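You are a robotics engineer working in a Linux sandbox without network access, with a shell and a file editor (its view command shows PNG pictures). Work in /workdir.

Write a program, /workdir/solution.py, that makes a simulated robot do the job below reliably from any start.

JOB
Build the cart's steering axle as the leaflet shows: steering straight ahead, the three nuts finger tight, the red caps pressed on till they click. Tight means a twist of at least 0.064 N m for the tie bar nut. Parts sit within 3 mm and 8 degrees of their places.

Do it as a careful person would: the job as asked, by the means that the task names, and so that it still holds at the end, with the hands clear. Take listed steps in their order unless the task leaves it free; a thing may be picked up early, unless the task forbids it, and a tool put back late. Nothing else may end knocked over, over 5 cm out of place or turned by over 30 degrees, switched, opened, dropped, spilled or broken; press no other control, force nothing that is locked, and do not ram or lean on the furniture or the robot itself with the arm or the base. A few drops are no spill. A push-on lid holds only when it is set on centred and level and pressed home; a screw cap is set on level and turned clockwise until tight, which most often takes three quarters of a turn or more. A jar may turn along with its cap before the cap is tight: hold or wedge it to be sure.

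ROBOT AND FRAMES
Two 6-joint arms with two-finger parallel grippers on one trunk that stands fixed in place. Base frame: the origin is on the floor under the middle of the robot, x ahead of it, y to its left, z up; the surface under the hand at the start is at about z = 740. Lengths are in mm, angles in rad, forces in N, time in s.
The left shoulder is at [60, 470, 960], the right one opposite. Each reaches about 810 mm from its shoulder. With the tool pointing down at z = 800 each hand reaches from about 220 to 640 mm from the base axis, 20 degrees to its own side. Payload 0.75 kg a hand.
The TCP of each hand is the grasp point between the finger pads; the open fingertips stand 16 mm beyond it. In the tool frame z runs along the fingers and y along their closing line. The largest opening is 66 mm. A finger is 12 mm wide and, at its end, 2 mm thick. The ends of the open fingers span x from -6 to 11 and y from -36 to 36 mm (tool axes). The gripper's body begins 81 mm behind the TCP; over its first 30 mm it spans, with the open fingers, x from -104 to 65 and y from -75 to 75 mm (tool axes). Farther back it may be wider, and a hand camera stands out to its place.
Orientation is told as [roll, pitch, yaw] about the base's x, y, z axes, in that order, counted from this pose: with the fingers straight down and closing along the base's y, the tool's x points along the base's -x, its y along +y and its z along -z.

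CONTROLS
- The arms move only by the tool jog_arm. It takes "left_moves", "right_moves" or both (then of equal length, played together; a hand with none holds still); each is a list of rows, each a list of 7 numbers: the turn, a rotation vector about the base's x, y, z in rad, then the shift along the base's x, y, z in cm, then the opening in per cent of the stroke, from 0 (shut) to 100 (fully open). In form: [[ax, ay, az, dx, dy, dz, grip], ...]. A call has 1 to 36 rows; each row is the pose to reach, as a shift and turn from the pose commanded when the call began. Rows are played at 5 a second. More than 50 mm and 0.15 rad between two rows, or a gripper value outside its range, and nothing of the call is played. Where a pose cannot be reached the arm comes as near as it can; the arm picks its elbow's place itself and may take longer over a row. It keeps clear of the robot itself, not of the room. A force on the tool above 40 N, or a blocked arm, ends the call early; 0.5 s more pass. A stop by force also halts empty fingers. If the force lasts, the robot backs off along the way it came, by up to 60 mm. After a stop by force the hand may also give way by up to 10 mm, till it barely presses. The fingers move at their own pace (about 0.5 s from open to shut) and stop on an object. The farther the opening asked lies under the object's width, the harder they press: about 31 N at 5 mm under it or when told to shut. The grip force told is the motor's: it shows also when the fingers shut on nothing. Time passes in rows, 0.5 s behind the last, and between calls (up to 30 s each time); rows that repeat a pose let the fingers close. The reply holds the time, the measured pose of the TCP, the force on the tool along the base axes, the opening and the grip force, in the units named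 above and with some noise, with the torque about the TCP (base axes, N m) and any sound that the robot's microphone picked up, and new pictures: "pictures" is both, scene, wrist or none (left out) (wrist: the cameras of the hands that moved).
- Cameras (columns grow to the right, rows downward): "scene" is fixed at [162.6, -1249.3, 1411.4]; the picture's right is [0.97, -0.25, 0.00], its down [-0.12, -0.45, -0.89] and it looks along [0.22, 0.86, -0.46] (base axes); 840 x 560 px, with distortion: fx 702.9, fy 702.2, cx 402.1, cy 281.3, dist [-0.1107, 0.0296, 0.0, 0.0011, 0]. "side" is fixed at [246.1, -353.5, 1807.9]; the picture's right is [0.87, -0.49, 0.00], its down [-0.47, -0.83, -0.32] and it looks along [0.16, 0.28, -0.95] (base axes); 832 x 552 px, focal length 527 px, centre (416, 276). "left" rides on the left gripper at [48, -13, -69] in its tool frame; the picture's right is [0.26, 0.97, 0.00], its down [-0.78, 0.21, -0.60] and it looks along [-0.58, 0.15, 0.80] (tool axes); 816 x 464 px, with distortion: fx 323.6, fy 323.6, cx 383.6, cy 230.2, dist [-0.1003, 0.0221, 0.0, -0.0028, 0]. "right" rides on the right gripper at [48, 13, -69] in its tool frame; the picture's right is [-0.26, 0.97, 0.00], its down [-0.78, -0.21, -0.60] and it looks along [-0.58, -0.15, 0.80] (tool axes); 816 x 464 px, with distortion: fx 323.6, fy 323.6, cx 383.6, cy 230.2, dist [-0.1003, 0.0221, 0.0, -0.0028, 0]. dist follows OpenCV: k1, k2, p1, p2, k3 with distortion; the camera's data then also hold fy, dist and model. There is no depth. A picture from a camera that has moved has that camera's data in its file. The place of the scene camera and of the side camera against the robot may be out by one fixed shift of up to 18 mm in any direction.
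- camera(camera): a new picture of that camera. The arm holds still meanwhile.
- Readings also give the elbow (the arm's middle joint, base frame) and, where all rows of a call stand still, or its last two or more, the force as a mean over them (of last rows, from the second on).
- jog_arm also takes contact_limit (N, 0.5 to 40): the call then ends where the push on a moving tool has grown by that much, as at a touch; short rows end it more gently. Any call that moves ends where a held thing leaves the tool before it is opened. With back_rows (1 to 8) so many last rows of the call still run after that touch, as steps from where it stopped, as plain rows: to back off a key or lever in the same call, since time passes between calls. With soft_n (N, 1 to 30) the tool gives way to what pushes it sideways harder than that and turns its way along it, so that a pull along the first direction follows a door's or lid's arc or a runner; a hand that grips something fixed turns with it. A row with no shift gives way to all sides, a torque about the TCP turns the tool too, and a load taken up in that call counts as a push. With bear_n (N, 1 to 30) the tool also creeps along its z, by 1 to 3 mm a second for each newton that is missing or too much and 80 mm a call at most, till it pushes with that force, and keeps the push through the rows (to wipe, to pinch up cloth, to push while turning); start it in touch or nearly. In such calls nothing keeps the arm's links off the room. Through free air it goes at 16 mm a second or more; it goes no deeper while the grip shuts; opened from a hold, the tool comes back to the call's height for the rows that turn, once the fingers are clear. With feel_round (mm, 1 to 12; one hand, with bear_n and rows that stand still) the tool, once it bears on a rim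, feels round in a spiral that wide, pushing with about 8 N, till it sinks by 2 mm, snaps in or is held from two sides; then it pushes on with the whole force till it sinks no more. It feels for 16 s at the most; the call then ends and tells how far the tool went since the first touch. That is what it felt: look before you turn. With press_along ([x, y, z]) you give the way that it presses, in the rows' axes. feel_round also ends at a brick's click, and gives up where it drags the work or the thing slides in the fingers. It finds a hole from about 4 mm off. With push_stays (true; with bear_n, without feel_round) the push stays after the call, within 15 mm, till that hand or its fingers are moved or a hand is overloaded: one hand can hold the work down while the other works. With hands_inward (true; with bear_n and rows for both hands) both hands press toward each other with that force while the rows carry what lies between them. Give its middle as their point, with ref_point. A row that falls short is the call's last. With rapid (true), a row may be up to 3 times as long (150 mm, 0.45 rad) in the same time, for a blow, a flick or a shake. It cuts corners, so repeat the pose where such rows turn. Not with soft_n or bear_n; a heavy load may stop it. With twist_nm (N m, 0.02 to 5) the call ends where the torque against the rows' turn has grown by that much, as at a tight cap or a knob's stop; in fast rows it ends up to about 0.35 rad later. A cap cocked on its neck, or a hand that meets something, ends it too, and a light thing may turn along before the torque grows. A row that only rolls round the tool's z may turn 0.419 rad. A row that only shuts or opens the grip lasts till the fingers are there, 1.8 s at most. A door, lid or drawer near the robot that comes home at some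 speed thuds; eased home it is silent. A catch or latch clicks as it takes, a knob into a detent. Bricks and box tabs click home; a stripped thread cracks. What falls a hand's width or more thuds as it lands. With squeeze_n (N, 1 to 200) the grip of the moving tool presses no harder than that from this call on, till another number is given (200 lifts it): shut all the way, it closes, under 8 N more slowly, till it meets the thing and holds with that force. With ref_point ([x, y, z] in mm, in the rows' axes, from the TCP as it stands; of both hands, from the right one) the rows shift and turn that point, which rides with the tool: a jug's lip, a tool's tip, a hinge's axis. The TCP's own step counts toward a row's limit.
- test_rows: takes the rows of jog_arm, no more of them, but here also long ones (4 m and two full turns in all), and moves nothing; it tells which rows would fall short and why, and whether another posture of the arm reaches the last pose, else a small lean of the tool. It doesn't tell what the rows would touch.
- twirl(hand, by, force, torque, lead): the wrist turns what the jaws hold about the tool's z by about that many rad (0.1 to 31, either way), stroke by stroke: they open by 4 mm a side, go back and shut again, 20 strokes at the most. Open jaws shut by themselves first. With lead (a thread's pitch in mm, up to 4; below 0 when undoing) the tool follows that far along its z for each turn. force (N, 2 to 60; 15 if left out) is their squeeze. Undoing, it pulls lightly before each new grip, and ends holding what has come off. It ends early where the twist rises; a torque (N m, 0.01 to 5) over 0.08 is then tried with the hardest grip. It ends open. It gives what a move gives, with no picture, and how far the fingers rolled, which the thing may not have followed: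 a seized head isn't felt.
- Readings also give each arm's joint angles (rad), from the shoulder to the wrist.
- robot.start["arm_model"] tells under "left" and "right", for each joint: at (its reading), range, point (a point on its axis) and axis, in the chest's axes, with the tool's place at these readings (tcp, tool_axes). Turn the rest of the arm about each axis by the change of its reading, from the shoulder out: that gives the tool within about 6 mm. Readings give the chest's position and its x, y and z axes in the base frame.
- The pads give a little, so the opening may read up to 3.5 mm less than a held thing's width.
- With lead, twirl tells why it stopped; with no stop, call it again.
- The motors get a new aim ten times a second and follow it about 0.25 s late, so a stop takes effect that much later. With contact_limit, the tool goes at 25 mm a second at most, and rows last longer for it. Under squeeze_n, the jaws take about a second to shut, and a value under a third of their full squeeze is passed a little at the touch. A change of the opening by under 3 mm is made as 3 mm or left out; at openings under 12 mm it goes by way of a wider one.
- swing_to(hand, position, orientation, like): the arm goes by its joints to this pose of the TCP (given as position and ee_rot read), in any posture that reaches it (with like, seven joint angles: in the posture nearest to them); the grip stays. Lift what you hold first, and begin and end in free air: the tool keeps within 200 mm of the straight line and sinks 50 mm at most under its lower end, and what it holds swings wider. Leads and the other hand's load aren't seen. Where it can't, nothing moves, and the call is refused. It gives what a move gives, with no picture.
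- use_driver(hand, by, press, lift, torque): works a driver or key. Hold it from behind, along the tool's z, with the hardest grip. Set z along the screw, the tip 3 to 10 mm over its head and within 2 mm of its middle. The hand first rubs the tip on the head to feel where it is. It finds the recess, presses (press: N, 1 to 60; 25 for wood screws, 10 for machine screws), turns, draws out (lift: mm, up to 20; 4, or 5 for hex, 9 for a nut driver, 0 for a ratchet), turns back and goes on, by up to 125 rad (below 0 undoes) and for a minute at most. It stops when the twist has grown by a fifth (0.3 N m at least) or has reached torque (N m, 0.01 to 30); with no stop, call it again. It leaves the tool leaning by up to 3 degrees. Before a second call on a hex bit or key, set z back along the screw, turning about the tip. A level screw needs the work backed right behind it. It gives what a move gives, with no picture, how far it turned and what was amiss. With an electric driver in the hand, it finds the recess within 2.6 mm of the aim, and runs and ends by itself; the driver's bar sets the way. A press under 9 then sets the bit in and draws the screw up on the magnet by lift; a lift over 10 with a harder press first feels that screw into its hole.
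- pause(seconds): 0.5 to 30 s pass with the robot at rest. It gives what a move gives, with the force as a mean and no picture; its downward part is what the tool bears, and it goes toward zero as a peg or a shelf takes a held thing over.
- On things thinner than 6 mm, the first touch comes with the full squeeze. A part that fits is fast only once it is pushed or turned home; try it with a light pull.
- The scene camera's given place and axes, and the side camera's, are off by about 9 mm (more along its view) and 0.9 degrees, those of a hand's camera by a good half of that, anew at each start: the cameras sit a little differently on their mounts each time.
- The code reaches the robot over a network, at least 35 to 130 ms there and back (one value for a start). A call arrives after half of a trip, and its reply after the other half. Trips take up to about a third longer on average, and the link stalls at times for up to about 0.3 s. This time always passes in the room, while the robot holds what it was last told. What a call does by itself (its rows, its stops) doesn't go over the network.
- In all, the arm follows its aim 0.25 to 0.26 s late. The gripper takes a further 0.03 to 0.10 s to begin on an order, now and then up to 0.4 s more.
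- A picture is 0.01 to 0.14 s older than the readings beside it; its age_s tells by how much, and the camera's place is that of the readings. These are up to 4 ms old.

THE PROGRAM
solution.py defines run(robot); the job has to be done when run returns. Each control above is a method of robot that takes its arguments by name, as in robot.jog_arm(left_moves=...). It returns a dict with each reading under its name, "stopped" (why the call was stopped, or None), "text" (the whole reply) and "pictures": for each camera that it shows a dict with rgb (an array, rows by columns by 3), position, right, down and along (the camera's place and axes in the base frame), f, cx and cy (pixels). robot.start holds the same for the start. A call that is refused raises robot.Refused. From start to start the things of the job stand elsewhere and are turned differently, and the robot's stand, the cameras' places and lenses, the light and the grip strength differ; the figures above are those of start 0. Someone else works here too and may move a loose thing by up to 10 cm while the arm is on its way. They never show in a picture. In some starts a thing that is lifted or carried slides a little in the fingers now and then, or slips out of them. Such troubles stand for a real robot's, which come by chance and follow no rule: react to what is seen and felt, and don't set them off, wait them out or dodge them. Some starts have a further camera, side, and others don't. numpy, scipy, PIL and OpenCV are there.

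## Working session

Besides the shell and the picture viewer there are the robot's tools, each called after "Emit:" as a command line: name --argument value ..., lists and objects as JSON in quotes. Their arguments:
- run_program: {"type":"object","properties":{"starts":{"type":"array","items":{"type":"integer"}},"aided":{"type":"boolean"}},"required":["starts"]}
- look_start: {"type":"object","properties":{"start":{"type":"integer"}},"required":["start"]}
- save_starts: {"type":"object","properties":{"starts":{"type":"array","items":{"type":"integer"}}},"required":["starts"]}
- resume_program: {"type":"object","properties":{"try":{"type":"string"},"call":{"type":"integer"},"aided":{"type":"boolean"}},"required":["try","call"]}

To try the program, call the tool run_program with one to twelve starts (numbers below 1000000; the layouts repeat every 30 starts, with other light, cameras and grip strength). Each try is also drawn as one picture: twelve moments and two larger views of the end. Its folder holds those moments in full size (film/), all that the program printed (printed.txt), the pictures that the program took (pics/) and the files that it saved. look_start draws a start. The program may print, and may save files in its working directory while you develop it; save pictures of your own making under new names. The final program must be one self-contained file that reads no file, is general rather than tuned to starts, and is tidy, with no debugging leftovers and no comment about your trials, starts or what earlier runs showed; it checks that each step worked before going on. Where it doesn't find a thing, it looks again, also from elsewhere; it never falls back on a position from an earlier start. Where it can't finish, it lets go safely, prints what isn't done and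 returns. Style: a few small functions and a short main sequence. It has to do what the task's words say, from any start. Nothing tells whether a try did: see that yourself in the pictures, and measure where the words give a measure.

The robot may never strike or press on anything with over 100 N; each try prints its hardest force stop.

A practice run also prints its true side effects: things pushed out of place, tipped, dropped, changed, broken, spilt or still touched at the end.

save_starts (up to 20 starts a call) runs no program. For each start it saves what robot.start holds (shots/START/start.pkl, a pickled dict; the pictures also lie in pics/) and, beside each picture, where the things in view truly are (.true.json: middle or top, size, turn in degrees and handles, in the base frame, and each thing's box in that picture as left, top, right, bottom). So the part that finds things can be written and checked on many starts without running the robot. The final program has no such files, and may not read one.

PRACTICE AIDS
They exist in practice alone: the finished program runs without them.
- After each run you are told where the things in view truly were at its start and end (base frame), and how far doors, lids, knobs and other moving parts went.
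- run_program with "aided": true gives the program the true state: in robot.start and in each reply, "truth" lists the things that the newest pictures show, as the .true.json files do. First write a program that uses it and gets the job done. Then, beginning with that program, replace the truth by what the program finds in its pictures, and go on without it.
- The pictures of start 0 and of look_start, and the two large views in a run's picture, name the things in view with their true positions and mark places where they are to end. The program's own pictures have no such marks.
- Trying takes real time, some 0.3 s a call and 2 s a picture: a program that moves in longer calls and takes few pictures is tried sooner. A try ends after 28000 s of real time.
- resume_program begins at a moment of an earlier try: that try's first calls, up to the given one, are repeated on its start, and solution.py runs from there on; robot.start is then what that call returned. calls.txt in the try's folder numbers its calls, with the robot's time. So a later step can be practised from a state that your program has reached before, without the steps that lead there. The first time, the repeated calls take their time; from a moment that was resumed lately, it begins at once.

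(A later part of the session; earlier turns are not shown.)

```bash
cd /workdir && cat src/b_models.py; cat tools/ex.sh; tools/ex.sh 029_start84 200 420 170 | head -120
```

```text
# ---------------------------------------------------------------- what things look like

WOODS = {'board', 'table', 'block'}
WOOD_COLOURS = {'board': np.array([200.0, 168.0, 108.0]), 'table': np.array([165.0, 122.0, 72.0])}

# For finding edges: signals of the linear channels that fall at a thing's outline, and the backgrounds where they do.
SIGNALS = {
    'black': (lambda r, g, b: -25 * r ** 0.55, WOODS | {'stand'}),
    'board': (lambda r, g, b: 35 * g ** 0.62, {'table'}),
    'block': (lambda r, g, b: -18 * g ** 0.62, {'board'}),
    'white': (lambda r, g, b: 45 * (b + 0.02) / (r + 0.04), WOODS | {'mirror', 'rim', 'stand'}),
    'red': (lambda r, g, b: 30 * (0.8 * r - 1.3 * g), WOODS | {'black', 'mirror', 'white', 'hand'}),
    'orange': (lambda r, g, b: 30 * (0.8 * r - 1.2 * g), WOODS | {'black', 'mirror', 'hand'}),
    'blue': (lambda r, g, b: 30 * (b - 0.7 * r), WOODS | {'black', 'brass', 'mirror', 'hand'}),
    'brass': (lambda r, g, b: -60 * (b + 0.01) / (g + 0.02), WOODS | {'black', 'blue', 'white', 'hand'}),
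    'any': (lambda *channels: -30 * norm(np.gradient(np.sqrt(channels), axis=2), axis=0).cumsum(1), {'black', 'hand', 'white', 'rim'}),
}
GLOSSY = ['white', 'rim', 'hole']

# For finding things: margins that are over 0 on a colour, and over 1 where it is plain.
TESTS = {
    'black': lambda r, g, b: np.min([((62 + 6 * (b - 0.8 * r)).clip(62, 120) - r) / 15, (1.6 * r + 20 - b) / 6, (b - 0.48 * r + 3) / 3], 0),
    'white': lambda r, g, b: np.minimum((b - 0.655 * r) / (0.05 * r + 1), np.minimum(r - 62, 1.15 * r - b) / 12),
    'rim': lambda r, g, b: TESTS['white'](r, g, b),
    'red': lambda r, g, b: np.minimum((0.68 * r - 14 - g) / 6, (0.18 * r + 1 - g + b) / (0.04 * r + 1)),
    'orange': lambda r, g, b: np.minimum((0.6 * r - 6 - g) / 8, (g - b - 0.2 * r) / (0.04 * r + 1)),
    'blue': lambda r, g, b: np.minimum(b - 1.05 * r - 12, b - g - 10) / 6,
    'brass': lambda r, g, b: np.minimum((0.5 * g - 2 - b) / (0.05 * g + 1), (g - 0.56 * r) / 4),
    'wood': lambda r, g, b: np.minimum((0.655 * r - b) / (0.05 * r + 1), (r - 45) / 15),
}

WOOD_HUES = {'white': (1, 0.84, 0.56), 'rim': (1, 0.84, 0.56), 'brass': (1, 0.84, 0.51), 'red': (1, 0.8, 0.5), 'orange': (1, 0.8, 0.5)}
LOOKALIKES = {'white': GLOSSY, 'rim': GLOSSY, 'brass': [*GLOSSY, 'black', 'block', 'stand'], 'orange': ['block', 'stand']}

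TABLE_EDGE, TABLE_TOP, BEAM_TOP, PIN_TOP = -190.0, -12.0, 24.7, 74.7
BOARD_X, BOARD_Y = (-134.4, 184.0), (-419.0, 419.0)
PINS, LEVER, PLATE, STUD_TOP, HUB_TOP, HOLE = (-140.0, 0.0, 140.0), 80.0, 4.0, 30.3, 32.0, 4.9
PEGS, BAR_RESTS = [(-43.4, y, 9.0) for y in (-232, -284, -336)], np.array([(153.0, 0, 14), (143, -40, 14), (143, 40, 14)])


def both(function):
    return [solid for side in (-1, 1) for solid in function(side)]


def beam():
    section = rounded(-12.5, 12.5, 0, BEAM_TOP, 2)
    tube = Solid('black', [(x, y, z) for x, z in section for y in (-165, 165)])
    tabs = [plate('black', 0, 2.3, rounded(-45, 45, y - 14, y + 14, 4)) for y in (-85, 85)]
    pins = [lathe('mirror', [(6, BEAM_TOP), (6, PIN_TOP - 1.5), (4.6, PIN_TOP - 0.3)], 0, y) for y in PINS]
    return [tube] + tabs + pins + [lathe('white', [(4.8, PIN_TOP - 0.3), (4.8, PIN_TOP)], 0, y) for y in PINS]


def blocks(side):
    return [box('block', -23, 23, side * 165.5, side * 175.5, 0, 17.4),
            *both(lambda end: [box('block', end * 13, end * 23, side * 110.5, side * 165.5, 0, 17.4)]),
            box('stand', 132, 173, side * 94, side * 106, 0, 14), box('stand', 44, 65, side * 315, side * 326, 0, 11)]


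def finger(side):
    """A finger in the tool's frame at no opening: its tip exactly, the rest generously."""
    def frustum(colour, *faces):
        return Solid(colour, [(x, side * y, z) for xs, ys, z in faces for x in xs for y in ys], 1.0)
    bulge = [(x, side * y, z) for x, z in circle(8, -42, 19, 12) for y in (5, 30)]
    return [frustum('black', ((-1.6, 8.4), (0, 1.7), 15.8), ((-15, 15.2), (3.6, 19), -22)),
            frustum('hand', ((-14, 16), (3, 19), -17), ((-28, 22), (7, 40), -81)), Solid('hand', bulge, 10)]


JIG = [box('table', TABLE_EDGE, 480, -750, 750, -40, TABLE_TOP, 200), box('board', *BOARD_X, *BOARD_Y, TABLE_TOP, 0, 10),
       *beam(), *both(blocks), lathe('block', [(12.7, 0), (12.7, 21)], -95, -125),
       *[lathe('stand', [(6.5, 0), (6.5, 9)], x, y) for x, y, _ in PEGS]]
FINGERS = {side: finger(side) for side in (-1, 1)}
FINGER_SKIN = np.vstack([thinned(solid.samples[0], cell) for solid, cell in zip(FINGERS[1], (4, 10, 12))])
FINGERTIPS = np.array([(-1.6, 0, 15.8), (8.4, 0, 15.8)])
BODY_SKIN = np.vstack([np.mgrid[x:65:6j, -75:75:7j, z:z + 1].reshape(3, -1).T for x, z in ((-35, -81), (-104, -100), (-104, -150))]
                      + [np.mgrid[42:58:2j, -22:22:4j, -68:-67].reshape(3, -1).T])


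class Kind:
    """A kind of part. Its frame lies as it is fitted, with the origin at the lower mouth of its bore.

    A grip is the point between the pads, the closing direction, the width and a cost.
    A round part looks the same after one of its so many turns, and an even one also upside down.
    A handle is a set of grips by which the part is moved without being lifted.
    Rough grips lie off the middle, and only serve to get a round part out of a corner.
    """

    def __init__(self, name, colour, solids, grips, turns=1, even=False, rests=(0,), marks=None, handle=None):
        self.name, self.colour, self.solids, self.turns, self.even = name, colour, solids, turns, even
        self.grips, self.handle = grips, handle and Kind(name, colour, solids, handle, marks=[None])
        self.rests = [[tilt] for tilt in rests]
        self.slants = [0.4, 0.8, 1.2, 1.9, 2.3, 2.7] if turns > 1 else [0.1, 0.2, 0.35, 0.55]
        corners = np.vstack([solid.corners for solid in solids])
        self.middle, self.height = (corners.min(0) + corners.max(0)) / 2, corners[:, 2].max()
        self.radius = norm(corners - self.middle, axis=1).max()
        self.skin = thinned(np.vstack([solid.samples[0] for solid in solids]), 3.5 if self.radius < 100 else 6)
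        self.marks = marks or [self.mark(colour) for colour in TESTS if any(solid.colour == colour for solid in solids)]

    def rough(self):
        grips = [(point + aside, closing, width, cost) for point, closing, width, cost in self.grips
                 for aside in (4 * Z, -4 * Z, 4 * np.cross(closing, Z), -4 * np.cross(closing, Z))]
        return Kind(self.name, self.colour, self.solids, grips, self.turns, marks=[None])

    def mark(self, colour):
        """A colour with the middles and areas of the patches that show it."""
        return colour, *map(np.vstack, zip(*[self.open_surface(solid) for solid in self.solids if solid.colour == colour]))

    def open_surface(self, solid):
        """The patches of one of its solids that no other hides."""
        points, areas = solid.surface(np.clip(self.radius / 4.5 if self.radius < 120 else 8, 2, 0.6 * solid.radius))
        hidden = [(points @ other.planes[:, :3].T + other.planes[:, 3] < 0.02).all(1) for other in self.solids if other is not solid and other.colour != 'hole']
        keep = ~np.any(hidden + [np.zeros(len(points), bool)], 0)
        return (points - 0.9 * unit(areas))[keep], areas[keep] * (3 if solid.colour == 'brass' else 1)


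def faced_ring(radius, height):
    """A ring of which only the faces have a colour of their own."""
    return [lathe('rim', [(radius - 0.05, 0.1), (radius - 0.05, height - 0.1)]),
            *[lathe('white', [(radius, z), (radius, z + 0.1)]) for z in (0, height - 0.1)]]


HUB = lathe('black', [(10.7, 0), (10.7, HUB_TOP)])
STUD = lathe('brass', [(4, PLATE), (4, STUD_TOP - 1.4), (2.6, STUD_TOP)], LEVER)


def plate_grips(x, width):
    return [((x, 0, 1.5), side * Y, width, 100 / abs(x) - 1.4) for side in (-1, 1)]


def edge_grips(y, width):
    """Grips across the tie bar, which holds even if the closing line slants."""
    return [((0, y, 0.5), turn(Y * slant)[:, 0] * side, width, 4 * abs(slant)) for slant in np.arange(-6, 7) * 0.07 for side in (-1, 1)]


def across(width, *heights):
    return [(Z * height, Y, width, 0.3 * rank) for rank, height in enumerate(heights)]


def hub_grips(weight):
    """Grips on a hub, the better the more they close along the line to where its weight lies."""
    return [(Z * height, (*closing, 0), 21.6, cost + abs(closing @ (weight[1], -weight[0])) / 10)
            for closing in circle(0, 0, 1, 24) for height, cost in ((17, 0), (25, 0.7))]


def knuckle(name, side):
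    outward = pose(Z * 17, turn(-X * side * np.pi / 2))
    solids = [plate('black', 0, PLATE, circle(0, 0, 11), circle(LEVER, 0, 11)), HUB, STUD,
              lathe('black', [(9, 5), (9, 16.6)], place=outward), lathe('white', [(5.9, 16.6), (5.9, 66)], place=outward)]
    return Kind(name, 'black', solids, hub_grips((18, 14 * side)), handle=plate_grips(64, 22) + plate_grips(52, 22))


def yoke():
    waist = [(x, side * y) for x, y in ((-40, 16), (-12, 23), (20, 23)) for side in (-1, 1)]
    solids = [plate('black', 0, PLATE, outline) for outline in (rounded(-94, -10, -16, 16, 12.5), [*waist, *rounded(50, 92, -15.3, 15.3, 12)])]
    return Kind('yoke', 'black', solids + [HUB, STUD], hub_grips((4, 0)), handle=plate_grips(-70, 32) + plate_grips(-50, 32))


def tie_bar():
    """Two shanks and two cheeks round the middle hole, which is lined with small wedges."""
    cheek = [(x, end * y) for x, y in ((17.8, 2), (17, 6.5), (10.6, 30), (6, 30)) for end in (-1, 1)]
    outlines = [[*rounded(-10.6, 10.6, 20, 151.2, 4), (-10.6, 6), (10.6, 6)], [*circle(0, -141, 10.6), (-10.6, -6), (10.6, -6)], cheek, np.negative(cheek)]
    wedges = [np.vstack([np.roll(circle(0, 0, radius, 8), shift, 0)[:2] for radius in (HOLE, 9.5)]) for shift in range(8)]
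    solids = [plate('black', 0, PLATE, outline) for outline in outlines] + [plate('black', 0, PLATE, wedge, step=1) for wedge in wedges]
    grips, ends = edge_grips(0, 34.5) + [(0 * Z, side * X, 34.5, 1) for side in (-1, 1)], edge_grips(-128, 21) + edge_grips(128, 21)
    return Kind('tie bar', 'black', solids, grips, handle=ends)


def leaflet():
    slope = pose(Z * TABLE_TOP, turn(-Y * 1.08))
    paper = [(x, y, 0) for x in (4, 30, 70) for y in (-200, 200)] + [(4, y, 0) for y in range(-180, 181, 30)]
    around = [(-7, y, TABLE_TOP) for y in range(-200, 201, 40)] + [(x, y, TABLE_TOP) for x in (0, 8) for y in (-212, 212)]
    marks = [('white', carry(slope, paper), np.tile(slope[:3, 2], (len(paper), 1))), ('wood', np.array(around), np.tile(Z, (len(around), 1)))]
    sheet = carry(slope, box('paper', 0, 305, -226, 226, -3, 0, 100).corners)
    return Kind('leaflet', 'white', [Solid('paper', np.vstack([sheet, sheet * (1, 1, 0) + (20, 0, TABLE_TOP)]), 50)], [], marks=marks)


COLLAR = Kind('thrust collar', 'white', faced_ring(12.3, 8), across(24.6, 5, 7), 24, True, (0, np.pi / 2))
WASHER = Kind('washer', 'white', faced_ring(10.3, 2) + [lathe('hole', [(4.4, z), (4.4, z + 0.1)]) for z in (-0.02, 1.92)], across(20, 1, 0), 24, True)
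SPACER = Kind('spacer', 'blue', [lathe('blue', [(7.8, 0), (7.8, 10)])], across(15.6, 5.5, 7.5), 24, True, (0, np.pi / 2))
CAP = Kind('red cap', 'red', [lathe('red', [(11, 0), (11, 11.5), (9, 14)])], across(22, 7, 9), 24, rests=(0, np.pi / 2, np.pi))
NUT = Kind('nut', 'brass', [lathe('brass', [(7.4, 0), (7.4, 5.5)], sides=6), lathe('brass', [(6.2, 5), (6.2, 7.5), (5.5, 8)])],
           [((-2.6, 0, 4.3), Y, 13, 0), ((0, 0, 2.6), Y, 13, 1), ((0, 2.6, 4), X, 14.6, 3)], 6, rests=(0, np.pi / 2, np.pi))
DRAWBAR_PIN = Kind('drawbar pin', 'orange', [lathe('mirror', [(4, 0), (4, 30)]), lathe('orange', [(10, 30), (10, 42), (8.5, 44)])],
                   across(20, 36), 24, rests=(0, 1.37, np.pi))
BEAM = Kind('beam', 'black', JIG[1:], [], marks=[None])
YOKE, TIE_BAR, LEAFLET = yoke(), tie_bar(), leaflet()
RIGHT_KNUCKLE, LEFT_KNUCKLE = knuckle('right knuckle', -1), knuckle('left knuckle', 1)
LINKS = (RIGHT_KNUCKLE, YOKE, LEFT_KNUCKLE)
#!/bin/bash
# ex.sh RUN a b : printed lines of calls a..b
awk -v a=$2 -v b=$3 '{ if (match($0,/^\[[0-9]+ /)) n=substr($0,2,RLENGTH-2)+0; if (n>=a && n<=b) print }' /workdir/runs/$1/printed.txt | cut -c1-${4:-200}
[200 509s] in hand 0.46 21.0 [-0.75 -0.3   0.01] [1.37 1.26 0.86]
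[202 513s] in hand 0.47 21.0 [-0.11 -0.2   0.14] [-0.17  0.38  0.08]
[202 513s] track beam 0.49 [-0.58  0.56  0.14] 0.0
[204 515s] lined up [0. 0.] [ 0.69  0.02 44.9   0.33  0.06  0.11]
[205 516s] threading [-0.42 -0.16 34.74  0.17 -0.1  -0.02] rise 42 [0.3, 0.5, -1.3]
[206 518s] down 0 [-0.33 -0.3  19.5  -0.05  0.04 -0.05] [-1.6, -0.7, 1.1]
[207 519s] down 0 [-0.43 -0.37  4.43 -0.03 -0.42 -0.08] [-1.5, -1.5, 1.3]
[208 520s] down 0 [-0.38 -0.47  0.56  0.03 -0.22 -0.25] [-3.7, -3.0, 2.2]
[211 525s] track right knuckle 0.51 [-0.5   0.09 -0.24] -0.1
[211 525s] seat right knuckle 0.64 0.58 [ 0.27 -0.05 -0.82]
[211 525s] MARK left knuckle
[214 540s] examine left knuckle 0.8 [148.97 270.68  18.04] moved [-0.21  0.4   1.19] tilt 0
[214 540s] plan left 4.6 True [  0.  140.   32.7] tilt 7
[217 546s] at grasp [-0.9   0.47  1.35 -0.1  -0.17  0.  ]
[218 548s] gripped [-0.91  0.77  0.84 -0.03 -0.09  0.  ] 21.0 of 21.6
[219 549s] in hand 0.66 21.0 [ 0.36 -0.32  0.21] [-0.2  -1.3  -0.17]
[221 555s] in hand 0.57 21.0 [-1.05  0.56 -0.09] [0.5  1.65 0.08]
[221 555s] track beam 0.44 [ 0.09 -0.6  -0.07] 0.0
[225 560s] lined up [0. 0.] [ 3.61 -1.53 47.74 -0.05 -0.52  0.01]
[226 561s] threading [ 2.84 -0.16 43.28 -0.68 -1.02  0.07] rise 42 [6.4, -4.1, 7.2]
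[228 563s] in hand 0.57 21.0 [ 0.03 -0.11  0.06] [0.33 0.33 0.27]
[228 563s] track beam 0.43 [ 0.29 -0.69 -0.15] 0.0
[229 564s] lined up [-0.25  0.  ] [-0.7   0.66 45.63 -0.07 -0.04 -0.3 ]
[230 566s] threading [-0.34  0.46 33.1   0.33  0.23  0.17] rise 42 [-2.6, 2.2, 0.2]
[231 567s] down 0 [-0.32  0.29 24.49  0.42  0.39  0.32] [-8.4, 8.9, 9.6]
[232 568s] down 0 [-0.24  0.19 19.29  0.45  0.27  0.53] [-8.2, 8.5, 5.3]
[233 569s] down 0 [-0.3   0.46 14.29  0.25  0.42  0.33] [-9.5, 8.1, 5.3]
[234 570s] down 0 [-0.32  0.9   0.68  0.38  0.51  0.37] [-3.3, 2.8, 10.8]
[237 575s] track left knuckle 0.55 [-1.4   0.96 -0.47] 0.8
[237 575s] seat left knuckle 0.67 0.69 [-0.06  0.14  0.07]
[237 575s] MARK red cap
[240 592s] examine red cap 0.83 [-98.18 -52.17   7.6 ] moved [ 0.42 -0.22  0.67] tilt 0
[240 592s] plan right 0.3 True [  -0.  -140.    64.7] tilt 0
[243 596s] at grasp [-0.49 -0.25 -0.21 -0.19  0.2   0.05]
[244 598s] gripped [-0.22  0.58 -0.47  0.05 -0.04  0.18] 21.0 of 22.0
[245 600s] in hand 0.65 21.0 [-0.55 -0.11  0.21] [-0.01 -0.7   0.01]
[247 603s] in hand 0.69 21.0 [-0.14  0.15 -0.06] [-0.04  0.27  0.02]
[247 603s] track beam 0.46 [ 0.55 -0.33  0.33] 0.0
[250 606s] lined up [0. 0.] [-0.51 -0.26 13.01  0.17 -0.13  0.12]
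[251 608s] threading [ 0.07 -0.24  3.81  0.14 -0.27  0.16] rise 10 [0.2, 0.6, 2.1]
[252 609s] down 0 [ 0.75 -0.11  1.81  0.16 -0.28 -0.34] [-2.1, -1.9, 2.9]
[255 613s] track beam 0.46 [ 0.5  -0.18 -0.11] 0.0
[255 613s] seat red cap 0.52 0.96 [ 0.44 -0.28  2.49]
[256 615s] track beam 0.49 [ 0.12 -0.39  0.77] 0.0
[258 619s] KEY heard snap
[258 619s] bear 14 [-0.2   0.88  0.38  0.02 -0.16  0.1 ] [-3.1, -2.4, 12.7] True
[260 622s] MARK red cap
[263 636s] examine red cap 0.93 [-106.81  336.2     7.39] moved [0.14 0.52 0.49] tilt 0
[263 636s] plan left 4.1 False [-100.   80.   -0.] tilt 0
[266 641s] at grasp [-0.17 -0.18  1.07 -0.08 -0.16 -0.12]
[267 643s] gripped [-0.36 -0.38  0.77 -0.18 -0.11 -0.23] 21.0 of 22.0
[268 644s] in hand 0.8 21.0 [-0.17  0.08  0.  ] [0.02 0.57 0.  ]
[271 649s] set down [ 1.71 -1.09 -1.11 -0.49  0.02  0.12]
[274 653s] examine red cap 0.85 [-97.63  76.47   6.91] moved [-0.66 -0.49 -1.42] tilt 0
[274 653s] MARK red cap
[277 668s] examine red cap 0.88 [-97.76  75.8    7.38] moved [-0.14 -0.67  0.47] tilt 0
[277 668s] plan right 1.8 True [ 0.   0.  64.7] tilt 15
[280 672s] at grasp [ 0.77 -0.78 -1.43 -0.02 -0.27 -0.31]
[281 674s] gripped [-0.37  0.02 -2.22  0.11 -0.36  0.21] 20.6 of 22.0
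[282 676s] in hand 0.63 20.6 [-0.68 -0.47  0.22] [ 0.09  5.22 -0.01]
[284 679s] in hand 0.58 20.6 [ 0.04 -0.06  0.07] [0.02 0.84 0.02]
[284 679s] track beam 0.61 [ 0.   -0.68  0.41] 0.0
[288 683s] lined up [0. 0.] [ 0.01  0.65 12.37  0.21 -0.04  0.  ]
[289 684s] threading [ 0.76 -0.42  4.19  0.18 -0.14 -0.11] rise 10 [0.4, 2.1, 2.0]
[290 685s] down 0 [ 0.84 -0.11  2.48  0.18 -0.14 -0.11] [-2.6, -2.2, 5.8]
[293 690s] track beam 0.6 [-0.17 -0.38  0.45] 0.0
[293 690s] seat red cap 0.84 0.84 [ 0.41 -0.35  2.41]
[294 691s] track beam 0.59 [-0.12 -0.46  0.68] 0.0
[299 699s] bear 14 [ 9.03 10.25 -8.81  2.8  -2.88  0.34] [4.2, 3.7, 10.2] False
[302 703s] track beam 0.61 [-0.26 -0.3   0.48] 0.0
[307 711s] bear 20 [ 8.94  7.16 -5.31  2.85 -2.7  -0.25] [5.7, 5.2, 9.3] False
[310 715s] track beam 0.59 [-0.74 -0.53  0.54] 0.0
[310 715s] seat red cap 0.85 0.89 [ 0.13 -0.22  2.06]
Trying again, as a red cap does not click.
[311 716s] track beam 0.6 [-0.14 -0.49  0.53] 0.0
[313 721s] bear 14 [ 2.74  1.67  1.57  0.6  -0.58 -0.04] [-2.4, -1.5, 14.0] False
[314 724s] bear 22 [ 4.27  2.99  0.67  1.15 -1.16 -0.  ] [-6.6, -7.0, 23.2] False
[315 727s] bear 29 [ 4.55  3.3   0.6   1.31 -1.32  0.01] [-10.1, -10.3, 30.2] False
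[316 729s] KEY heard snap
[317 730s] MARK red cap
[320 743s] examine red cap 0.9 [ 19.29 239.16   7.22] moved [0.47 0.1  0.15] tilt 0
[320 743s] plan left 0.8 True [ -0.  140.   64.7] tilt 8
[323 748s] at grasp [-0.44 -0.69  1.15 -0.16  0.24 -0.07]
[324 750s] gripped [ 1.38 -0.88  0.97 -0.35 -0.12 -0.04] 20.6 of 22.0
[325 751s] in hand 0.78 20.6 [-0.89 -0.24  0.31] [ 0.11 -0.4  -0.01]
[327 754s] in hand 0.73 20.6 [-0.33  0.06  0.21] [-0.04  0.73  0.03]
[327 754s] track beam 0.6 [-0.04 -0.02  1.15] 0.0
[331 759s] lined up [0. 0.] [-0.69 -0.7  13.51 -0.05 -0.07 -0.05]
[332 760s] threading [ 0.47 -1.84  8.72 -0.41 -0.14 -0.07] rise 10 [0.5, -1.1, 1.1]
[334 762s] in hand 0.71 20.6 [ 0.08  0.18 -0.04] [-0.1   0.36  0.04]
[334 762s] track beam 0.58 [-0.07 -0.    1.11] 0.0
[338 767s] lined up [0.5 1. ] [ 2.37  0.93 14.1  -0.23 -0.29  0.09]
[339 768s] half in [ 0.06  1.64  7.89 -0.15 -0.2   0.1 ] [-0.3, -0.3, 2.7]
[340 769s] threading [ 0.1  -0.04  1.17 -0.07 -0.28  0.12] rise 10 [-3.2, 1.9, 1.6]
[343 774s] track beam 0.6 [-0.1  -0.42  0.89] 0.0
[343 774s] seat red cap 0.83 0.96 [-0.1  -0.04  0.74]
[344 775s] track beam 0.58 [-0.25 -0.58  0.63] 0.0
[347 781s] KEY heard snap
[347 781s] bear 14 [ 0.68 -0.37  1.12 -0.54  0.06  0.07] [-4.7, 2.7, 14.0] True
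[351 790s] track right knuckle 0.52 [0.2  0.28 0.69] 0.2
[355 796s] at grasp [ 0.29 -0.12  0.3  -0.29  0.21  0.11]
[356 798s] gripped [ 0.98  0.49  0.83 -0.24  0.04  0.22] 21.3 of 22.0
[357 799s] track right knuckle 0.46 [ 0.02 -0.24 -0.09] -15.1
[357 799s] steer -17.0 [5.9, 2.2, 0.4] 21.3
[358 800s] track right knuckle 0.46 [ 0.27 -0.72 -0.04] -30.5
[358 800s] steer -34.2 [5.8, 2.8, -1.4] 21.3
[359 802s] track right knuckle 0.44 [ 0.19 -0.92  0.1 ] -35.6
[359 802s] steer -39.7 [8.4, 3.7, -2.4] 21.3
[362 806s] MARK spacer
[365 824s] examine spacer 0.6 [-46.83 224.19   5.27] moved [0.29 0.08 0.11] tilt 0
[365 824s] plan left 3.4 False [-100.   40.   -0.] tilt 8
[368 829s] at grasp [ 1.45 -1.4   0.87 -0.39 -0.35  0.15]
[370 832s] gripped [ 0.35  1.29 -0.67  0.1   0.05  0.04] 14.7 of 15.6
[371 834s] in hand 0.63 14.7 [ 0.75 -0.15 -0.29] [-0.01  0.36  0.01]
[374 838s] set down [ 1.01  0.37 -0.12  0.02 -0.03  0.04]
[377 842s] examine spacer 0.56 [-100.03   40.5     5.05] moved [-0.65  0.1   0.44] tilt 0
[377 842s] MARK spacer
[380 859s] examine spacer 0.77 [-99.84  39.8    5.15] moved [ 0.18 -0.7   0.1 ] tilt 0
[380 859s] plan right 0.7 True [  65.04 -186.58   36.7 ] tilt 0
[383 863s] at grasp [-1.94 -2.36 -2.35 -0.69  0.57  0.33]
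```

```bash
cd /workdir && grep -n "tie bar\|Trying\|bar \|not done\|Not done" runs/029_start84/printed.txt | cut -c1-170 | head -60
```

```text
1:[39 132s] identify tie bar [153.  -0.] [153.   1.  16.] 0.62 0
5:[39 132s] identify drawbar pin [ -36. -194.] [ -38. -195.   22.] 0.89 0
105:[155 422s] examine drawbar pin 0.94 [ -37.95 -195.22   22.06] moved [ 0.25 -0.03  0.05] tilt 0
111:[166 438s] examine drawbar pin 0.99 [  75.52 -277.82   21.97] moved [ 0.12 -0.12 -0.3 ] tilt 0
210:Trying again, as a red cap does not click.
316:Trying again, as no hand can take the spacer.
335:Trying again, as the spacer lay under the steering.
393:[561 1218s] MARK tie bar
394:[563 1226s] examine tie bar 0.6 [152.95   0.05  16.01] moved [ 0.18 -0.52 -0.45] tilt 0
397:[576 1250s] examine tie bar 0.74 [142.64 -34.    15.4 ] moved [-0.36  6.2  -0.6 ] tilt 0
401:Trying again, as the tie bar is not between the fingers.
403:[594 1275s] examine tie bar 0.69 [138.32 -37.87  16.06] moved [ -7.56   1.69 -11.85] tilt 0
426:[630 1357s] MARK tie bar
427:[634 1372s] examine tie bar 0.67 [137.21 -40.88  16.21] moved [-1.11 -3.01  0.15] tilt 0
444:Trying again, as the tie bar does not go on its pin.
446:[670 1421s] examine tie bar 0.75 [109.23  16.55   2.37] moved [-0.13 -0.02 -9.59] tilt 0
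496:[723 1527s] MARK tie bar
497:[727 1543s] examine tie bar 0.63 [109.61  17.09   1.34] moved [ 0.37  0.53 -1.03] tilt 0
498:Trying again, as no hand can take the tie bar.
503:[731 1560s] MARK tie bar
504:[734 1571s] seek tie bar [110.  17.   0.]
505:[734 1571s] identify tie bar [153.  -0.] [165.  13.  79.] -0.49 0
506:[734 1571s] identify tie bar [108.  10.] [109.  17.   2.] 0.56 0
507:[736 1580s] seek tie bar [110.  17.   0.]
508:[736 1580s] identify tie bar [153.  -0.] [143.  -1.  49.] -0.58 0
509:[736 1580s] identify tie bar [108.  10.] [109.  17.   2.] 0.52 0
510:[738 1590s] seek tie bar [  30. -350.    5.]
511:[738 1590s] identify tie bar [153.  -0.] [159. -13.  74.] -0.54 0
512:[738 1590s] identify tie bar [108.  -2.] [109.  17.   2.] 0.51 0
513:[740 1600s] seek tie bar [ -95. -100.    5.]
514:[740 1600s] identify tie bar [153.  -0.] [172.   1.  90.] -0.03 0
515:[740 1600s] identify tie bar [108.  -2.] [109.  18.   2.] 0.47 0
516:[740 1600s] identify tie bar [-180. -212.] [-126. -215.   77.] -0.0 0
517:[740 1600s] identify tie bar [-186.   -8.] [-201.  -51.  -10.] -0.02 0
518:[742 1614s] seek tie bar [-120. -425.   -7.]
519:[742 1614s] identify tie bar [-186.   -8.] [-201.  -51.  -10.] -0.02 0
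520:[745 1624s] seek tie bar [ 30. 375.   5.]
521:[747 1630s] seek tie bar [-120.  225.    5.]
522:[747 1630s] identify tie bar [-186.  250.] [-237.  208.  -10.] 0.0 0
523:[749 1638s] seek tie bar [-95. 500.  -7.]
524:[749 1638s] identify tie bar [-186.  532.] [-200.  607.  -10.] 0.02 0
525:[749 1638s] identify tie bar [-186.  250.] [-237.  208.  -10.] 0.0 0
526:[751 1649s] seek tie bar [205. 450.  -7.]
527:[755 1662s] seek tie bar [ 180. -300.    5.]
528:[755 1662s] identify tie bar [153.  -0.] [153.  -5.  55.] -0.59 0
529:[755 1662s] identify tie bar [108.  10.] [110.  14.   2.] 0.31 0
530:[755 1662s] identify tie bar [108. -68.] [110.   8.   2.] 0.33 0
531:[757 1672s] seek tie bar [  80. -500.   -7.]
532:[759 1680s] seek tie bar [  30. -150.    5.]
533:[762 1690s] seek tie bar [-45.  50.   5.]
534:[762 1690s] identify tie bar [108. 130.] [202. 100.  63.] 0.04 0
535:[762 1690s] identify tie bar [108.  10.] [110.  17.   2.] 0.43 0
536:[762 1690s] identify tie bar [108. -86.] [110.  17.   2.] 0.44 0
537:[762 1690s] identify tie bar [-186.  -68.] [-224.  -57.  -10.] -0.0 0
538:[764 1703s] seek tie bar [-145. -275.   -7.]
539:[764 1703s] identify tie bar [-186.  -62.] [-225.  -39.  -10.] -0.0 0
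540:[768 1720s] seek tie bar [180. 225.   5.]
541:[768 1720s] identify tie bar [-186. -194.] [-263. -220.  -10.] 0.0 0
542:[768 1720s] identify tie bar [-186.  -74.] [-241. -155.  -10.] -0.04 0
543:[770 1730s] seek tie bar [-145.  350.   -7.]
```

```bash
cd /workdir && cat src/k_main.py src/j_fastening.py
```

```text
# ---------------------------------------------------------------- the leaflet's steps

def insist(bench, step, *arguments):
    """Repeats a step till it goes through without trouble, each time in other ways than those that failed."""
    for attempt in range(12):
        for arm in bench.arms:
            arm.aims, arm.shunned = [], arm.shunned + arm.aims if attempt else []
        try:
            return step(bench, *arguments)
        except Trouble as trouble:
            reason = str(trouble)
            print(f'Trying again, as {reason}.')
    raise Stuck(reason)


def survey(bench):
    for arm in bench.arms:
        insist(bench, calibrate, arm)
    bench.find_leaflet()
    for kind in bench.missing():
        take_stock(bench, kind, bench.views, [])
    event('survey', bench.views)  # dev
    for kind in bench.missing():
        insist(bench, seek, kind)
    bench.views = []


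def fit_collars(bench):
    for y in PINS:
        insist(bench, fit, COLLAR, Seat(bench.beam, (0, y, BEAM_TOP), 50))


def clear_way(bench):
    """Moves aside the drawbar pin, which the links could knock over, and small parts that no swing of them would uncover."""
    recover(bench)
    if DRAWBAR_PIN in bench.missing():
        seek(bench, DRAWBAR_PIN)
    for part in bench.loose(CAP) + bench.loose(SPACER) + bench.loose(NUT) + bench.loose(DRAWBAR_PIN):
        if part.kind is DRAWBAR_PIN or min(norm(part.middle[:2] - (0, y)) for y in PINS) < 55:
            move_aside(bench, part)


def fit_links(bench):
    insist(bench, clear_way)
    for kind, y in ((YOKE, PINS[1]), (RIGHT_KNUCKLE, PINS[0]), (LEFT_KNUCKLE, PINS[2])):
        insist(bench, fit, kind, Seat(bench.beam, (0, y, BEAM_TOP + 8), 42))


def fit_caps(bench):
    for y in PINS:
        insist(bench, fit_cap, Seat(bench.beam, (0, y, BEAM_TOP + 40), 10))


def fit_spacers(bench):
    for link in links(bench):
        insist(bench, fit_on_stud, SPACER, Seat(link, (LEVER, 0, PLATE), STUD_TOP - PLATE))


def tie_links(bench, seat):
    """Sets the links parallel and fits the tie bar. If it lies amiss on the axle, it first goes back to its rests."""
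    recover(bench, seat)
    if not bench.occupant(TIE_BAR, seat):
        for bar in bench.loose(TIE_BAR):
            if bar.middle[2] > BEAM_TOP:
                for link in links(bench):
                    observe(bench, link)
                rest = min((Seat(bench.beam, place, HOVER) for place in BAR_RESTS), key=lambda rest: plan_carry(bench, bar, rest).cost)
                pick_up(bench, bar, approach(bench, bar, rest))
                recover(bench)
        set_steering(bench, handy_angle(bench, seat.host), 0.012)
    bar = fit(bench, TIE_BAR, seat, slide_bar_on)
    if not all(passes_bar(bench, link) for link in links(bench)):
        bar.seat = None
        raise Trouble('the tie bar is not on all three studs')


def fit_tie_bar(bench):
    insist(bench, tie_links, Seat(bench.of(YOKE)[0], (LEVER, 0, 14), STUD_TOP - 14))


def fit_washers(bench):
    for link in links(bench):
        insist(bench, fit_on_stud, WASHER, Seat(link, (LEVER, 0, 18), STUD_TOP - 18, 4))


def fit_nuts(bench):
    for link in links(bench)[::-1]:
        insist(bench, fit_nut, Seat(link, (LEVER, 0, NUT_START), STUD_TOP - NUT_START))


def fit_drawbar_pin(bench):
    insist(bench, set_steering, 0, 0.05)
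    insist(bench, fit, DRAWBAR_PIN, Seat(bench.of(YOKE)[0], (-78, 0, PLATE - 30), 30))


def set_straight(bench):
    insist(bench, set_steering, 0, 0.018)


STEPS = [(survey, 'finding the parts'), (fit_collars, 'the thrust collars'), (fit_links, 'the yoke and the knuckles'),
         (fit_caps, 'the red caps'), (fit_spacers, 'the spacers'), (fit_tie_bar, 'the tie bar'), (fit_washers, 'the washers'),
         (fit_nuts, 'the nuts'), (fit_drawbar_pin, 'the drawbar pin'), (set_straight, 'steering straight ahead')]


def withdraw(bench):
    """Lays down what the hands hold and takes them clear."""
    with contextlib.suppress(Trouble, Stuck):
        recover(bench)
    for arm in bench.arms:
        with contextlib.suppress(Trouble):
            park(bench, arm)


def run(robot):
    bench = Bench([Arm(robot, 'right'), Arm(robot, 'left')]) if not STATE else resumed(robot)  # dev
    bench = Bench([Arm(robot, 'right'), Arm(robot, 'left')])  # final
    for rank, (step, _) in enumerate(STEPS):
        if rank < getattr(bench, 'rank', 0): continue  # dev
        bench.rank = rank  # dev
        try:
            step(bench)
        except (Stuck, robot.Refused) as reason:
            print(f'Stopped, as {reason}. Not done: {", ".join(words for _, words in STEPS[rank:])}.')
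            break
    else:
        print('The steering axle is built.')
    withdraw(bench)
    mark(bench, 'end')  # dev


# ---------------------------------------------------------------- caps, nuts and steering

PITCH, SIXTH, ROLL, TWIST = 1.25, np.pi / 3, 2.62, 0.13
NUT_START, NUT_HOME, NUT_ROOM = 27.3, 20.0, 30.0
NUT_POINT = np.array([2.5, 0, PAD[2]])


def press_home(bench, cap):
    """Presses a cap with the shut fingertips, ever harder, till it clicks."""
    plan = plan_touch(bench, carry(cap.pose, Z * CAP.height))
    arm, tool = plan.arm, plan.tool
    tips = FINGERTIPS @ tool[:3, :3].T
    touching = pose(carry(cap.pose, Z * CAP.height) - np.average(tips, 0, np.exp(-2 * tips[:, 2])), tool[:3, :3])
    for forces in ((14, 22, 29), (20, 29, 30)):
        arm.width = 0
        travel(bench, arm, shifted(touching, Z * 20), picture=True)
        seen = shifted(touching, bench.track(arm.look(), bench.beam))
        arm.slide(shifted(seen, Z * 5))
        arm.trim(shifted(seen, Z * 4), tolerance=1.5)
        for force in forces:
            off = gap(seen, arm.tool())
            if not arm.clicked and norm(off[:2]) < 9 and off[2] > -4:
                arm.bear(force)
                say('bear', force, gap(seen, arm.tool()) * [1, 1, 1, 57, 57, 57], arm.reply[arm.hand + '_force'], arm.clicked)  # dev
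        arm.rise(50, touch=True)
        arm.anchor()
        if arm.clicked:
            return
    check_seat(bench, arm, cap, cap.seat)
    raise Trouble('a red cap does not click')


def fit_cap(bench, seat):
    cap = fit(bench, CAP, seat)
    if not cap.fast and not any(arm.clicked for arm in bench.arms):
        press_home(bench, cap)
    cap.fast = True
    for arm in bench.arms:
        arm.clicked = False


def bites(arm):
    """Turns a nut that is held on its stud. Tells whether a light pull shows that the thread has taken."""
    if arm.q[5] > 0.6:
        arm.roll(-arm.q[5])
    arm.roll(ROLL - arm.q[5], -Z)
    low = arm.tool()
    for height in (10, 15):
        arm.slide(shifted(low, Z * height), touch=True)
        say('pull', height, gap(low, arm.tool())[:3], arm.reply[arm.hand + '_force'], arm.opening)  # dev
        risen = arm.tool()[2, 3] - low[2, 3]
        if risen < height - 4 and arm.push < -4:
            return arm.slide(low, touch=True)
        if risen > 7.5:
            break
    return False


def start_nut(bench, plan, seat):
    arm, nut = plan.arm, plan.arm.load
    next(goal for goal, _ in offers(bench, plan, seat, 6) if bites(arm))
    let_go(arm, NUT_ROOM - PLAY, HOVER)
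    check_seat(bench, arm, nut, seat)


def take_nut(bench, arm, nut, tool, higher):
    """Rolls the open hand back by whole flats of the nut, and shuts it on the nut, clear of the washer. Tells whether it has it."""
    start = arm.q[5] - (arm.q[5] + ROLL + 0.2) // SIXTH * SIXTH
    arm.roll(start - arm.q[5], pictures='wrist')
    link, height = nut.seat.host, max(nut.seat.place[2] + 2, NUT_HOME + 4.5) + higher
    shift = bench.track(arm.look(), link, 0.45)
    goal = pose(carry(link.pose, (LEVER, 0, height)) + shift, tool[:3, :3] @ turn(Z * (start - arm.joints(tool)[5])))
    arm.slide(goal @ pose(-NUT_POINT))
    arm.trim(goal, pose(NUT_POINT), 1.5, 6)
    arm.grip(0)
    say('nut taken', gap(goal, arm.tool() @ pose(NUT_POINT)) * [1, 1, 1, 57, 57, 57], 'opening', arm.opening, 'height', round(nut.seat.place[2] - NUT_HOME, 1))  # dev
    return on_nut(arm)


def on_nut(arm):
    return 11 < arm.opening < 15.5


def stroke(arm, nut, angle, proof):
    """Turns the held nut on, and draws its stud toward the steering angle meanwhile. Tells whether the twist stopped it."""
    start, height, link = arm.q[5], nut.seat.place[2], nut.seat.host
    by, step = (1.8, 0.08) if proof else (ROLL - start, 0.4 if height > NUT_HOME + 1.6 else 0.16)
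    draw = link.pose[:3, 1] * np.clip(LEVER * (angle - yaw_of(link.pose)), -4, 4) * (not proof)
    orbit = arm.tool()[:3, :3] @ (turn(Z * by) @ NUT_POINT - NUT_POINT)
    free = arm.roll(by, draw - orbit - Z * by * PITCH / (2 * np.pi), step, twist_nm=TWIST)
    nut.seat.place = (LEVER, 0, max(height - (arm.q[5] - start) * PITCH / (2 * np.pi), NUT_HOME))
    say('stroke', proof, round(arm.q[5] - start, 2), free, arm.opening, arm.reply[arm.hand + '_force'], arm.reply[arm.hand + '_torque'], nut_truth(arm))  # dev
    return not free and on_nut(arm)


def tighten(bench, nut, angle):
    """Runs a nut down by strokes of the wrist, till the twist stops a stroke and then a slow one with a new grip."""
    plan = plan_touch(bench, carry(nut.seat.host.pose, (LEVER, 0, NUT_HOME)))
    arm, tool = plan.arm, plan.tool
    arm.width, stopped, higher, misses = NUT_ROOM, False, 0.0, 0
    say('tighten', arm.hand, 'lean', round(np.degrees(angle_between(tool[:3, 2], -Z))), 'bend', arm.joints(tool)[2].round(2))  # dev
    travel(bench, arm, shifted(tool, Z * 25))
    for _ in range(22):
        if take_nut(bench, arm, nut, tool, higher):
            proof, misses = stopped, 0
            stopped = stroke(arm, nut, angle, proof)
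            nut.fast = bool(proof and stopped and nut.seat.place[2] < NUT_HOME + 2.5)
        else:
            higher, misses = np.clip(higher + (1.5 if arm.opening > 13 else -1.5), -3, 4.5), misses + 1
        arm.grip(NUT_ROOM)
        arm.rise(HOVER if nut.fast else 12, picture=nut.fast)
        if nut.fast:
            bench.track(arm.look(), nut.seat.host, 0.3)
            return
        if misses > 3:
            look_at(bench, arm, nut.middle, 150, floor=20)
            check_seat(bench, arm, nut, nut.seat)
            raise Trouble('the fingers do not find the nut')
    raise Trouble('the nut does not get tight')


def fit_nut(bench, seat):
    nut = fit_on_stud(bench, NUT, seat, start_nut)
    if not nut.fast:
        mark(bench, 'tighten')  # dev
        tighten(bench, nut, handy_angle(bench, seat.host))


def fit_on_stud(bench, kind, seat, method=slide_on):
    """Swings a link to where its stud is handy, and fits a part on that."""
    recover(bench, seat)
    angle, link = handy_angle(bench, seat.host), bench.of(YOKE)[0] if bench.tied else seat.host
    if abs(angle - yaw_of(seat.host.pose)) > 0.15 and not bench.occupant(kind, seat):
        stands_at(bench, link, angle, 0.1)
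    return fit(bench, kind, seat, method)


def steer(bench, plan, link, angle, tolerance):
    """Swings a link to an angle by its handle, watching it, as the arm may give way before the link does."""
    arm, aim, way = feasible(plan, link).arm, yaw_of(link.pose), np.sign(angle - yaw_of(link.pose))
    take_hold(bench, link, plan)
    own, arm.load = inverse(arm.held), None
    for _ in range(30):
        left = way * (angle - yaw_of(link.pose))
        if left < tolerance / 2 or not arm.holds(plan.width) or abs(aim - yaw_of(link.pose)) > 0.5:
            break
        step = way * np.clip(left - 0.03 * (left > 0.1), 0.015, 0.3)
        aim += step
        bench.swing(link, yaw_of(link.pose) + step)
        arm.follow([arm.joints(pose(link.pose[:3, 3] + turn(Z * aim) @ own[:3, 3], link.pose[:3, :3] @ own[:3, :3]))], picture=True, touch=True)
        bench.track(arm.look(), link, 0.3)
        say('steer', round(np.degrees(aim), 1), arm.reply[arm.hand + '_force'], arm.opening)  # dev
    let_go(arm, plan.width + 5, HOVER)


def stands_at(bench, link, angle, tolerance):
    """Looks whether a link stands at an angle, and steers it there if it does not."""
    observe(bench, link)
    stands = abs(yaw_of(link.pose) - angle) < tolerance
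    for _ in range(0 if stands else 3):
        steer(bench, *plan_swing(bench, link, angle), tolerance)
        if abs(yaw_of(link.pose) - angle) < 0.2:
            break
    return stands


def set_steering(bench, angle, tolerance):
    """Sets the steering to an angle, till all three links are seen to stand so."""
    mark(bench, 'set_steering')  # dev
    for slack in np.linspace(1, 1.8, 6):
        if all([stands_at(bench, bench.of(kind)[0], angle, tolerance * slack) for kind in (YOKE, RIGHT_KNUCKLE, LEFT_KNUCKLE)]):
            return
    raise Stuck('the steering does not stay where it is set')
```

```bash
cd /workdir && sed -n 385,500p runs/029_start84/printed.txt | cut -c1-170
```

```text
[551 1195s] steer -59.3 [10.1, -7.9, -0.1] 21.3
[552 1196s] track left knuckle 0.46 [-0.64  0.23  0.48] -59.4
[552 1196s] steer -62.3 [1.2, -0.7, 5.8] 21.3
[553 1198s] track left knuckle 0.45 [-0.53  0.06  0.67] -60.4
[553 1198s] steer -63.1 [3.9, -3.2, 6.8] 21.3
[558 1209s] track yoke 0.62 [-0.2  -0.42  0.35] -59.2
[559 1211s] track right knuckle 0.47 [ 0.39  0.55 -0.04] -60.2
[561 1218s] track left knuckle 0.55 [-0.14  0.29  0.76] -60.3
[561 1218s] MARK tie bar
[563 1226s] examine tie bar 0.6 [152.95   0.05  16.01] moved [ 0.18 -0.52 -0.45] tilt 0
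[567 1232s] at grasp [-1.3   1.37 -0.1   0.28  0.35  0.2 ]
[570 1236s] gripped [ 0.18  0.61 -0.52  0.13 -0.04  0.05] 21.3 of 21.0
[576 1250s] examine tie bar 0.74 [142.64 -34.    15.4 ] moved [-0.36  6.2  -0.6 ] tilt 0
[576 1250s] plan right 7.5 True [ 40.98 -68.71  46.7 ] tilt 34
[579 1255s] at grasp [ 0.2   1.04  2.95  0.15 -0.2   0.24]
[582 1259s] gripped [ 0.99  0.2   1.69 -0.35 -0.54 -0.11] 32.5 of 34.5
Trying again, as the tie bar is not between the fingers.
[591 1271s] set down [ 2.58  0.46 11.96  0.72 -0.8  -0.66]
[594 1275s] examine tie bar 0.69 [138.32 -37.87  16.06] moved [ -7.56   1.69 -11.85] tilt 0
[594 1275s] MARK set_steering
[595 1280s] track yoke 0.49 [-0.09 -0.31  0.82] -59.7
[596 1282s] track right knuckle 0.52 [ 0.5   0.42 -0.04] -60.4
[600 1289s] at grasp [ 0.29  0.23  0.6   0.44 -0.23 -0.09]
[601 1291s] gripped [ 0.29 -0.07  0.3   0.43 -0.23  0.09] 21.3 of 22.0
[602 1292s] track right knuckle 0.48 [ 0.15 -0.31  0.28] -57.4
[602 1292s] steer -59.2 [-2.4, -2.4, 2.1] 21.3
[607 1305s] track left knuckle 0.54 [-0.68 -0.08  0.75] -59.8
[609 1312s] track yoke 0.49 [ 0.15 -0.23  0.95] -59.7
[610 1314s] track right knuckle 0.52 [0.77 0.33 0.11] -57.9
[614 1322s] at grasp [-1.77 -0.55 -2.17 -0.22  0.52 -0.11]
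[617 1326s] gripped [ 1.42 -0.1   1.   -0.37 -0.02  0.44] 21.7 of 22.0
[618 1326s] track right knuckle 0.48 [-0.   -0.28  0.18] -56.1
[618 1326s] steer -59.2 [3.3, 1.8, 1.8] 21.3
[619 1328s] track right knuckle 0.46 [-0.24 -0.25  0.15] -58.7
[619 1328s] steer -62.3 [7.9, 4.3, 0.4] 21.3
[620 1329s] track right knuckle 0.45 [-0.07 -0.4   0.26] -59.3
[620 1329s] steer -63.1 [4.7, 3.5, 1.0] 21.3
[625 1342s] track left knuckle 0.52 [-0.3  -0.01  0.68] -59.7
[627 1349s] track yoke 0.5 [ 0.   -0.3   0.92] -59.7
[628 1351s] track right knuckle 0.5 [0.68 0.26 0.1 ] -59.7
[630 1357s] track left knuckle 0.53 [-0.41 -0.03  0.68] -59.7
[630 1357s] MARK tie bar
[634 1372s] examine tie bar 0.67 [137.21 -40.88  16.21] moved [-1.11 -3.01  0.15] tilt 0
[634 1372s] plan right 6.6 True [ 40.31 -69.1   46.7 ] tilt 32
[637 1378s] at grasp [ 0.63 -0.88  0.28 -0.16 -0.02  0.11]
[638 1379s] gripped [ 0.83 -0.78 -0.03 -0.17 -0.02  0.22] 33.2 of 34.5
[639 1381s] in hand 0.7 33.2 [-0.3   0.49 -0.02] [0.07 1.02 0.23]
[641 1385s] in hand 0.74 33.2 [ 0.25 -0.01 -0.01] [ 0.16 -0.07  0.09]
[641 1385s] track beam 0.41 [ 0.06 -1.15 -0.06] 0.0
[645 1389s] lined up [0. 0.] [ 0.59 -0.36 17.89  0.12  0.28 -0.35]
[646 1390s] threading [ 3.8   1.52 17.23  0.58 -0.94  0.19] rise 16.3 [-1.4, -1.9, 5.0]
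[648 1392s] in hand 0.87 33.2 [0.5  0.08 0.12] [ 0.23 -0.21  0.1 ]
[648 1392s] track beam 0.4 [ 0.18 -0.93 -0.09] 0.0
[652 1397s] lined up [-1.   0.5] [-2.86  1.74 18.16 -0.48  0.29  0.43]
[653 1398s] threading [ 0.8   3.72 17.08  0.62 -0.82  0.16] rise 16.3 [-0.4, 0.2, 5.6]
[655 1400s] in hand 0.72 33.2 [ 0.12 -0.05  0.06] [ 0.17 -0.7   0.09]
[655 1400s] track beam 0.32 [-0.05 -0.24  0.24] 0.0
[659 1405s] lined up [-1.   -0.25] [-1.51  0.3  18.55 -0.44 -0.18 -0.  ]
[660 1406s] threading [ 0.29  2.44 16.79  0.26 -0.82  0.49] rise 16.3 [-2.6, -0.4, 7.6]
Trying again, as the tie bar does not go on its pin.
[667 1417s] set down [-33.23 -22.83  -3.59  -0.13   0.34  -0.05]
[670 1421s] examine tie bar 0.75 [109.23  16.55   2.37] moved [-0.13 -0.02 -9.59] tilt 0
[670 1421s] MARK set_steering
[671 1426s] track yoke 0.7 [-0.09 -0.34  0.32] -55.9
[676 1437s] at grasp [ 0.25  1.01 -0.81  0.28  0.24 -0.02]
[677 1439s] gripped [ 0.36  0.91 -1.    0.12  0.25 -0.16] 32.2 of 32.0
[678 1440s] track yoke 0.53 [-0.25  0.09  0.51] -60.1
[678 1440s] steer -59.7 [-3.6, 3.9, 0.9] 32.2
[683 1452s] track right knuckle 0.54 [0.39 0.45 0.39] -57.0
[687 1460s] at grasp [ 0.51  0.86  0.28  0.31 -0.03  0.12]
[688 1462s] gripped [ 1.    0.77  0.1   0.47 -0.3   0.43] 21.3 of 22.0
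[689 1463s] track right knuckle 0.35 [ 0.51 -0.95 -0.01] -56.6
[689 1463s] steer -59.7 [4.6, 1.6, 0.4] 21.3
[690 1464s] track right knuckle 0.37 [ 0.21 -0.99 -0.12] -58.6
[690 1464s] steer -62.9 [7.0, 2.4, -1.0] 21.3
[691 1465s] track right knuckle 0.37 [ 0.23 -1.    0.09] -59.3
[691 1465s] steer -64.0 [7.0, 5.0, -0.7] 21.3
[692 1466s] track right knuckle 0.36 [ 0.19 -1.13 -0.18] -60.3
[692 1466s] steer -64.9 [9.3, 3.4, -2.3] 21.3
[697 1479s] track left knuckle 0.46 [-0.11 -0.36 -0.78] -55.4
[701 1486s] at grasp [ 1.67 -0.24  1.32 -0.35 -0.24  0.18]
[702 1488s] gripped [ 1.59  0.06 -0.59 -0.39 -0.28  0.3 ] 21.3 of 22.0
[703 1489s] track left knuckle 0.37 [-0.25 -0.05  0.38] -57.6
[703 1489s] steer -59.7 [1.0, -0.8, 1.9] 21.3
[704 1490s] track left knuckle 0.37 [-0.49 -0.01  0.6 ] -58.2
[704 1490s] steer -61.9 [7.2, -5.7, -0.2] 21.3
[705 1492s] track left knuckle 0.36 [-0.77  0.04  0.7 ] -58.4
[705 1492s] steer -63.4 [-2.0, 1.6, -2.4] 21.3
[706 1493s] track left knuckle 0.37 [-0.24  0.13  0.57] -58.3
[706 1493s] steer -64.8 [7.3, -5.0, -2.8] 21.3
[707 1495s] track left knuckle 0.37 [-0.29  0.13  0.58] -58.4
[707 1495s] steer -66.2 [5.6, -4.6, -3.7] 21.3
[708 1496s] track left knuckle 0.35 [-0.62 -0.07  0.61] -58.7
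[708 1496s] steer -67.6 [7.1, -5.8, 0.5] 21.3
[709 1498s] track left knuckle 0.39 [-0.42  0.17  0.99] -58.7
[709 1498s] steer -68.7 [9.0, -7.2, -2.2] 21.3
[710 1499s] track left knuckle 0.35 [-0.59  0.32  0.63] -58.9
[710 1499s] steer -69.7 [10.3, -7.9, -1.1] 21.3
[711 1500s] track left knuckle 0.34 [-0.59  0.16  0.54] -59.0
[711 1500s] steer -70.6 [10.5, -5.7, 0.2] 21.3
[712 1502s] track left knuckle 0.34 [-0.62  0.09  0.58] -59.1
[712 1502s] steer -71.5 [4.5, -1.5, -2.7] 21.3
[713 1503s] track left knuckle 0.39 [-0.56  0.21  1.18] -59.3
[713 1503s] steer -72.3 [8.1, -4.5, -3.7] 21.3
[714 1505s] track left knuckle 0.35 [-0.5   0.28  0.69] -59.4
[714 1505s] steer -73.2 [11.7, -7.8, -1.4] 21.3
[715 1506s] track left knuckle 0.33 [-0.7   0.18  0.61] -59.5
[715 1506s] steer -74.0 [11.1, -7.7, -3.0] 21.3
[720 1518s] track yoke 0.61 [-0.01 -0.09  0.15] -60.0
[721 1520s] track right knuckle 0.56 [0.07 0.27 0.11] -60.2
[723 1527s] track left knuckle 0.47 [-0.25 -0.29 -0.51] -60.0
[723 1527s] MARK tie bar
[727 1543s] examine tie bar 0.63 [109.61  17.09   1.34] moved [ 0.37  0.53 -1.03] tilt 0
Trying again, as no hand can take the tie bar.
[727 1543s] MARK set_steering
[728 1550s] track yoke 0.63 [-0.39 -0.1   0.69] -60.0
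```

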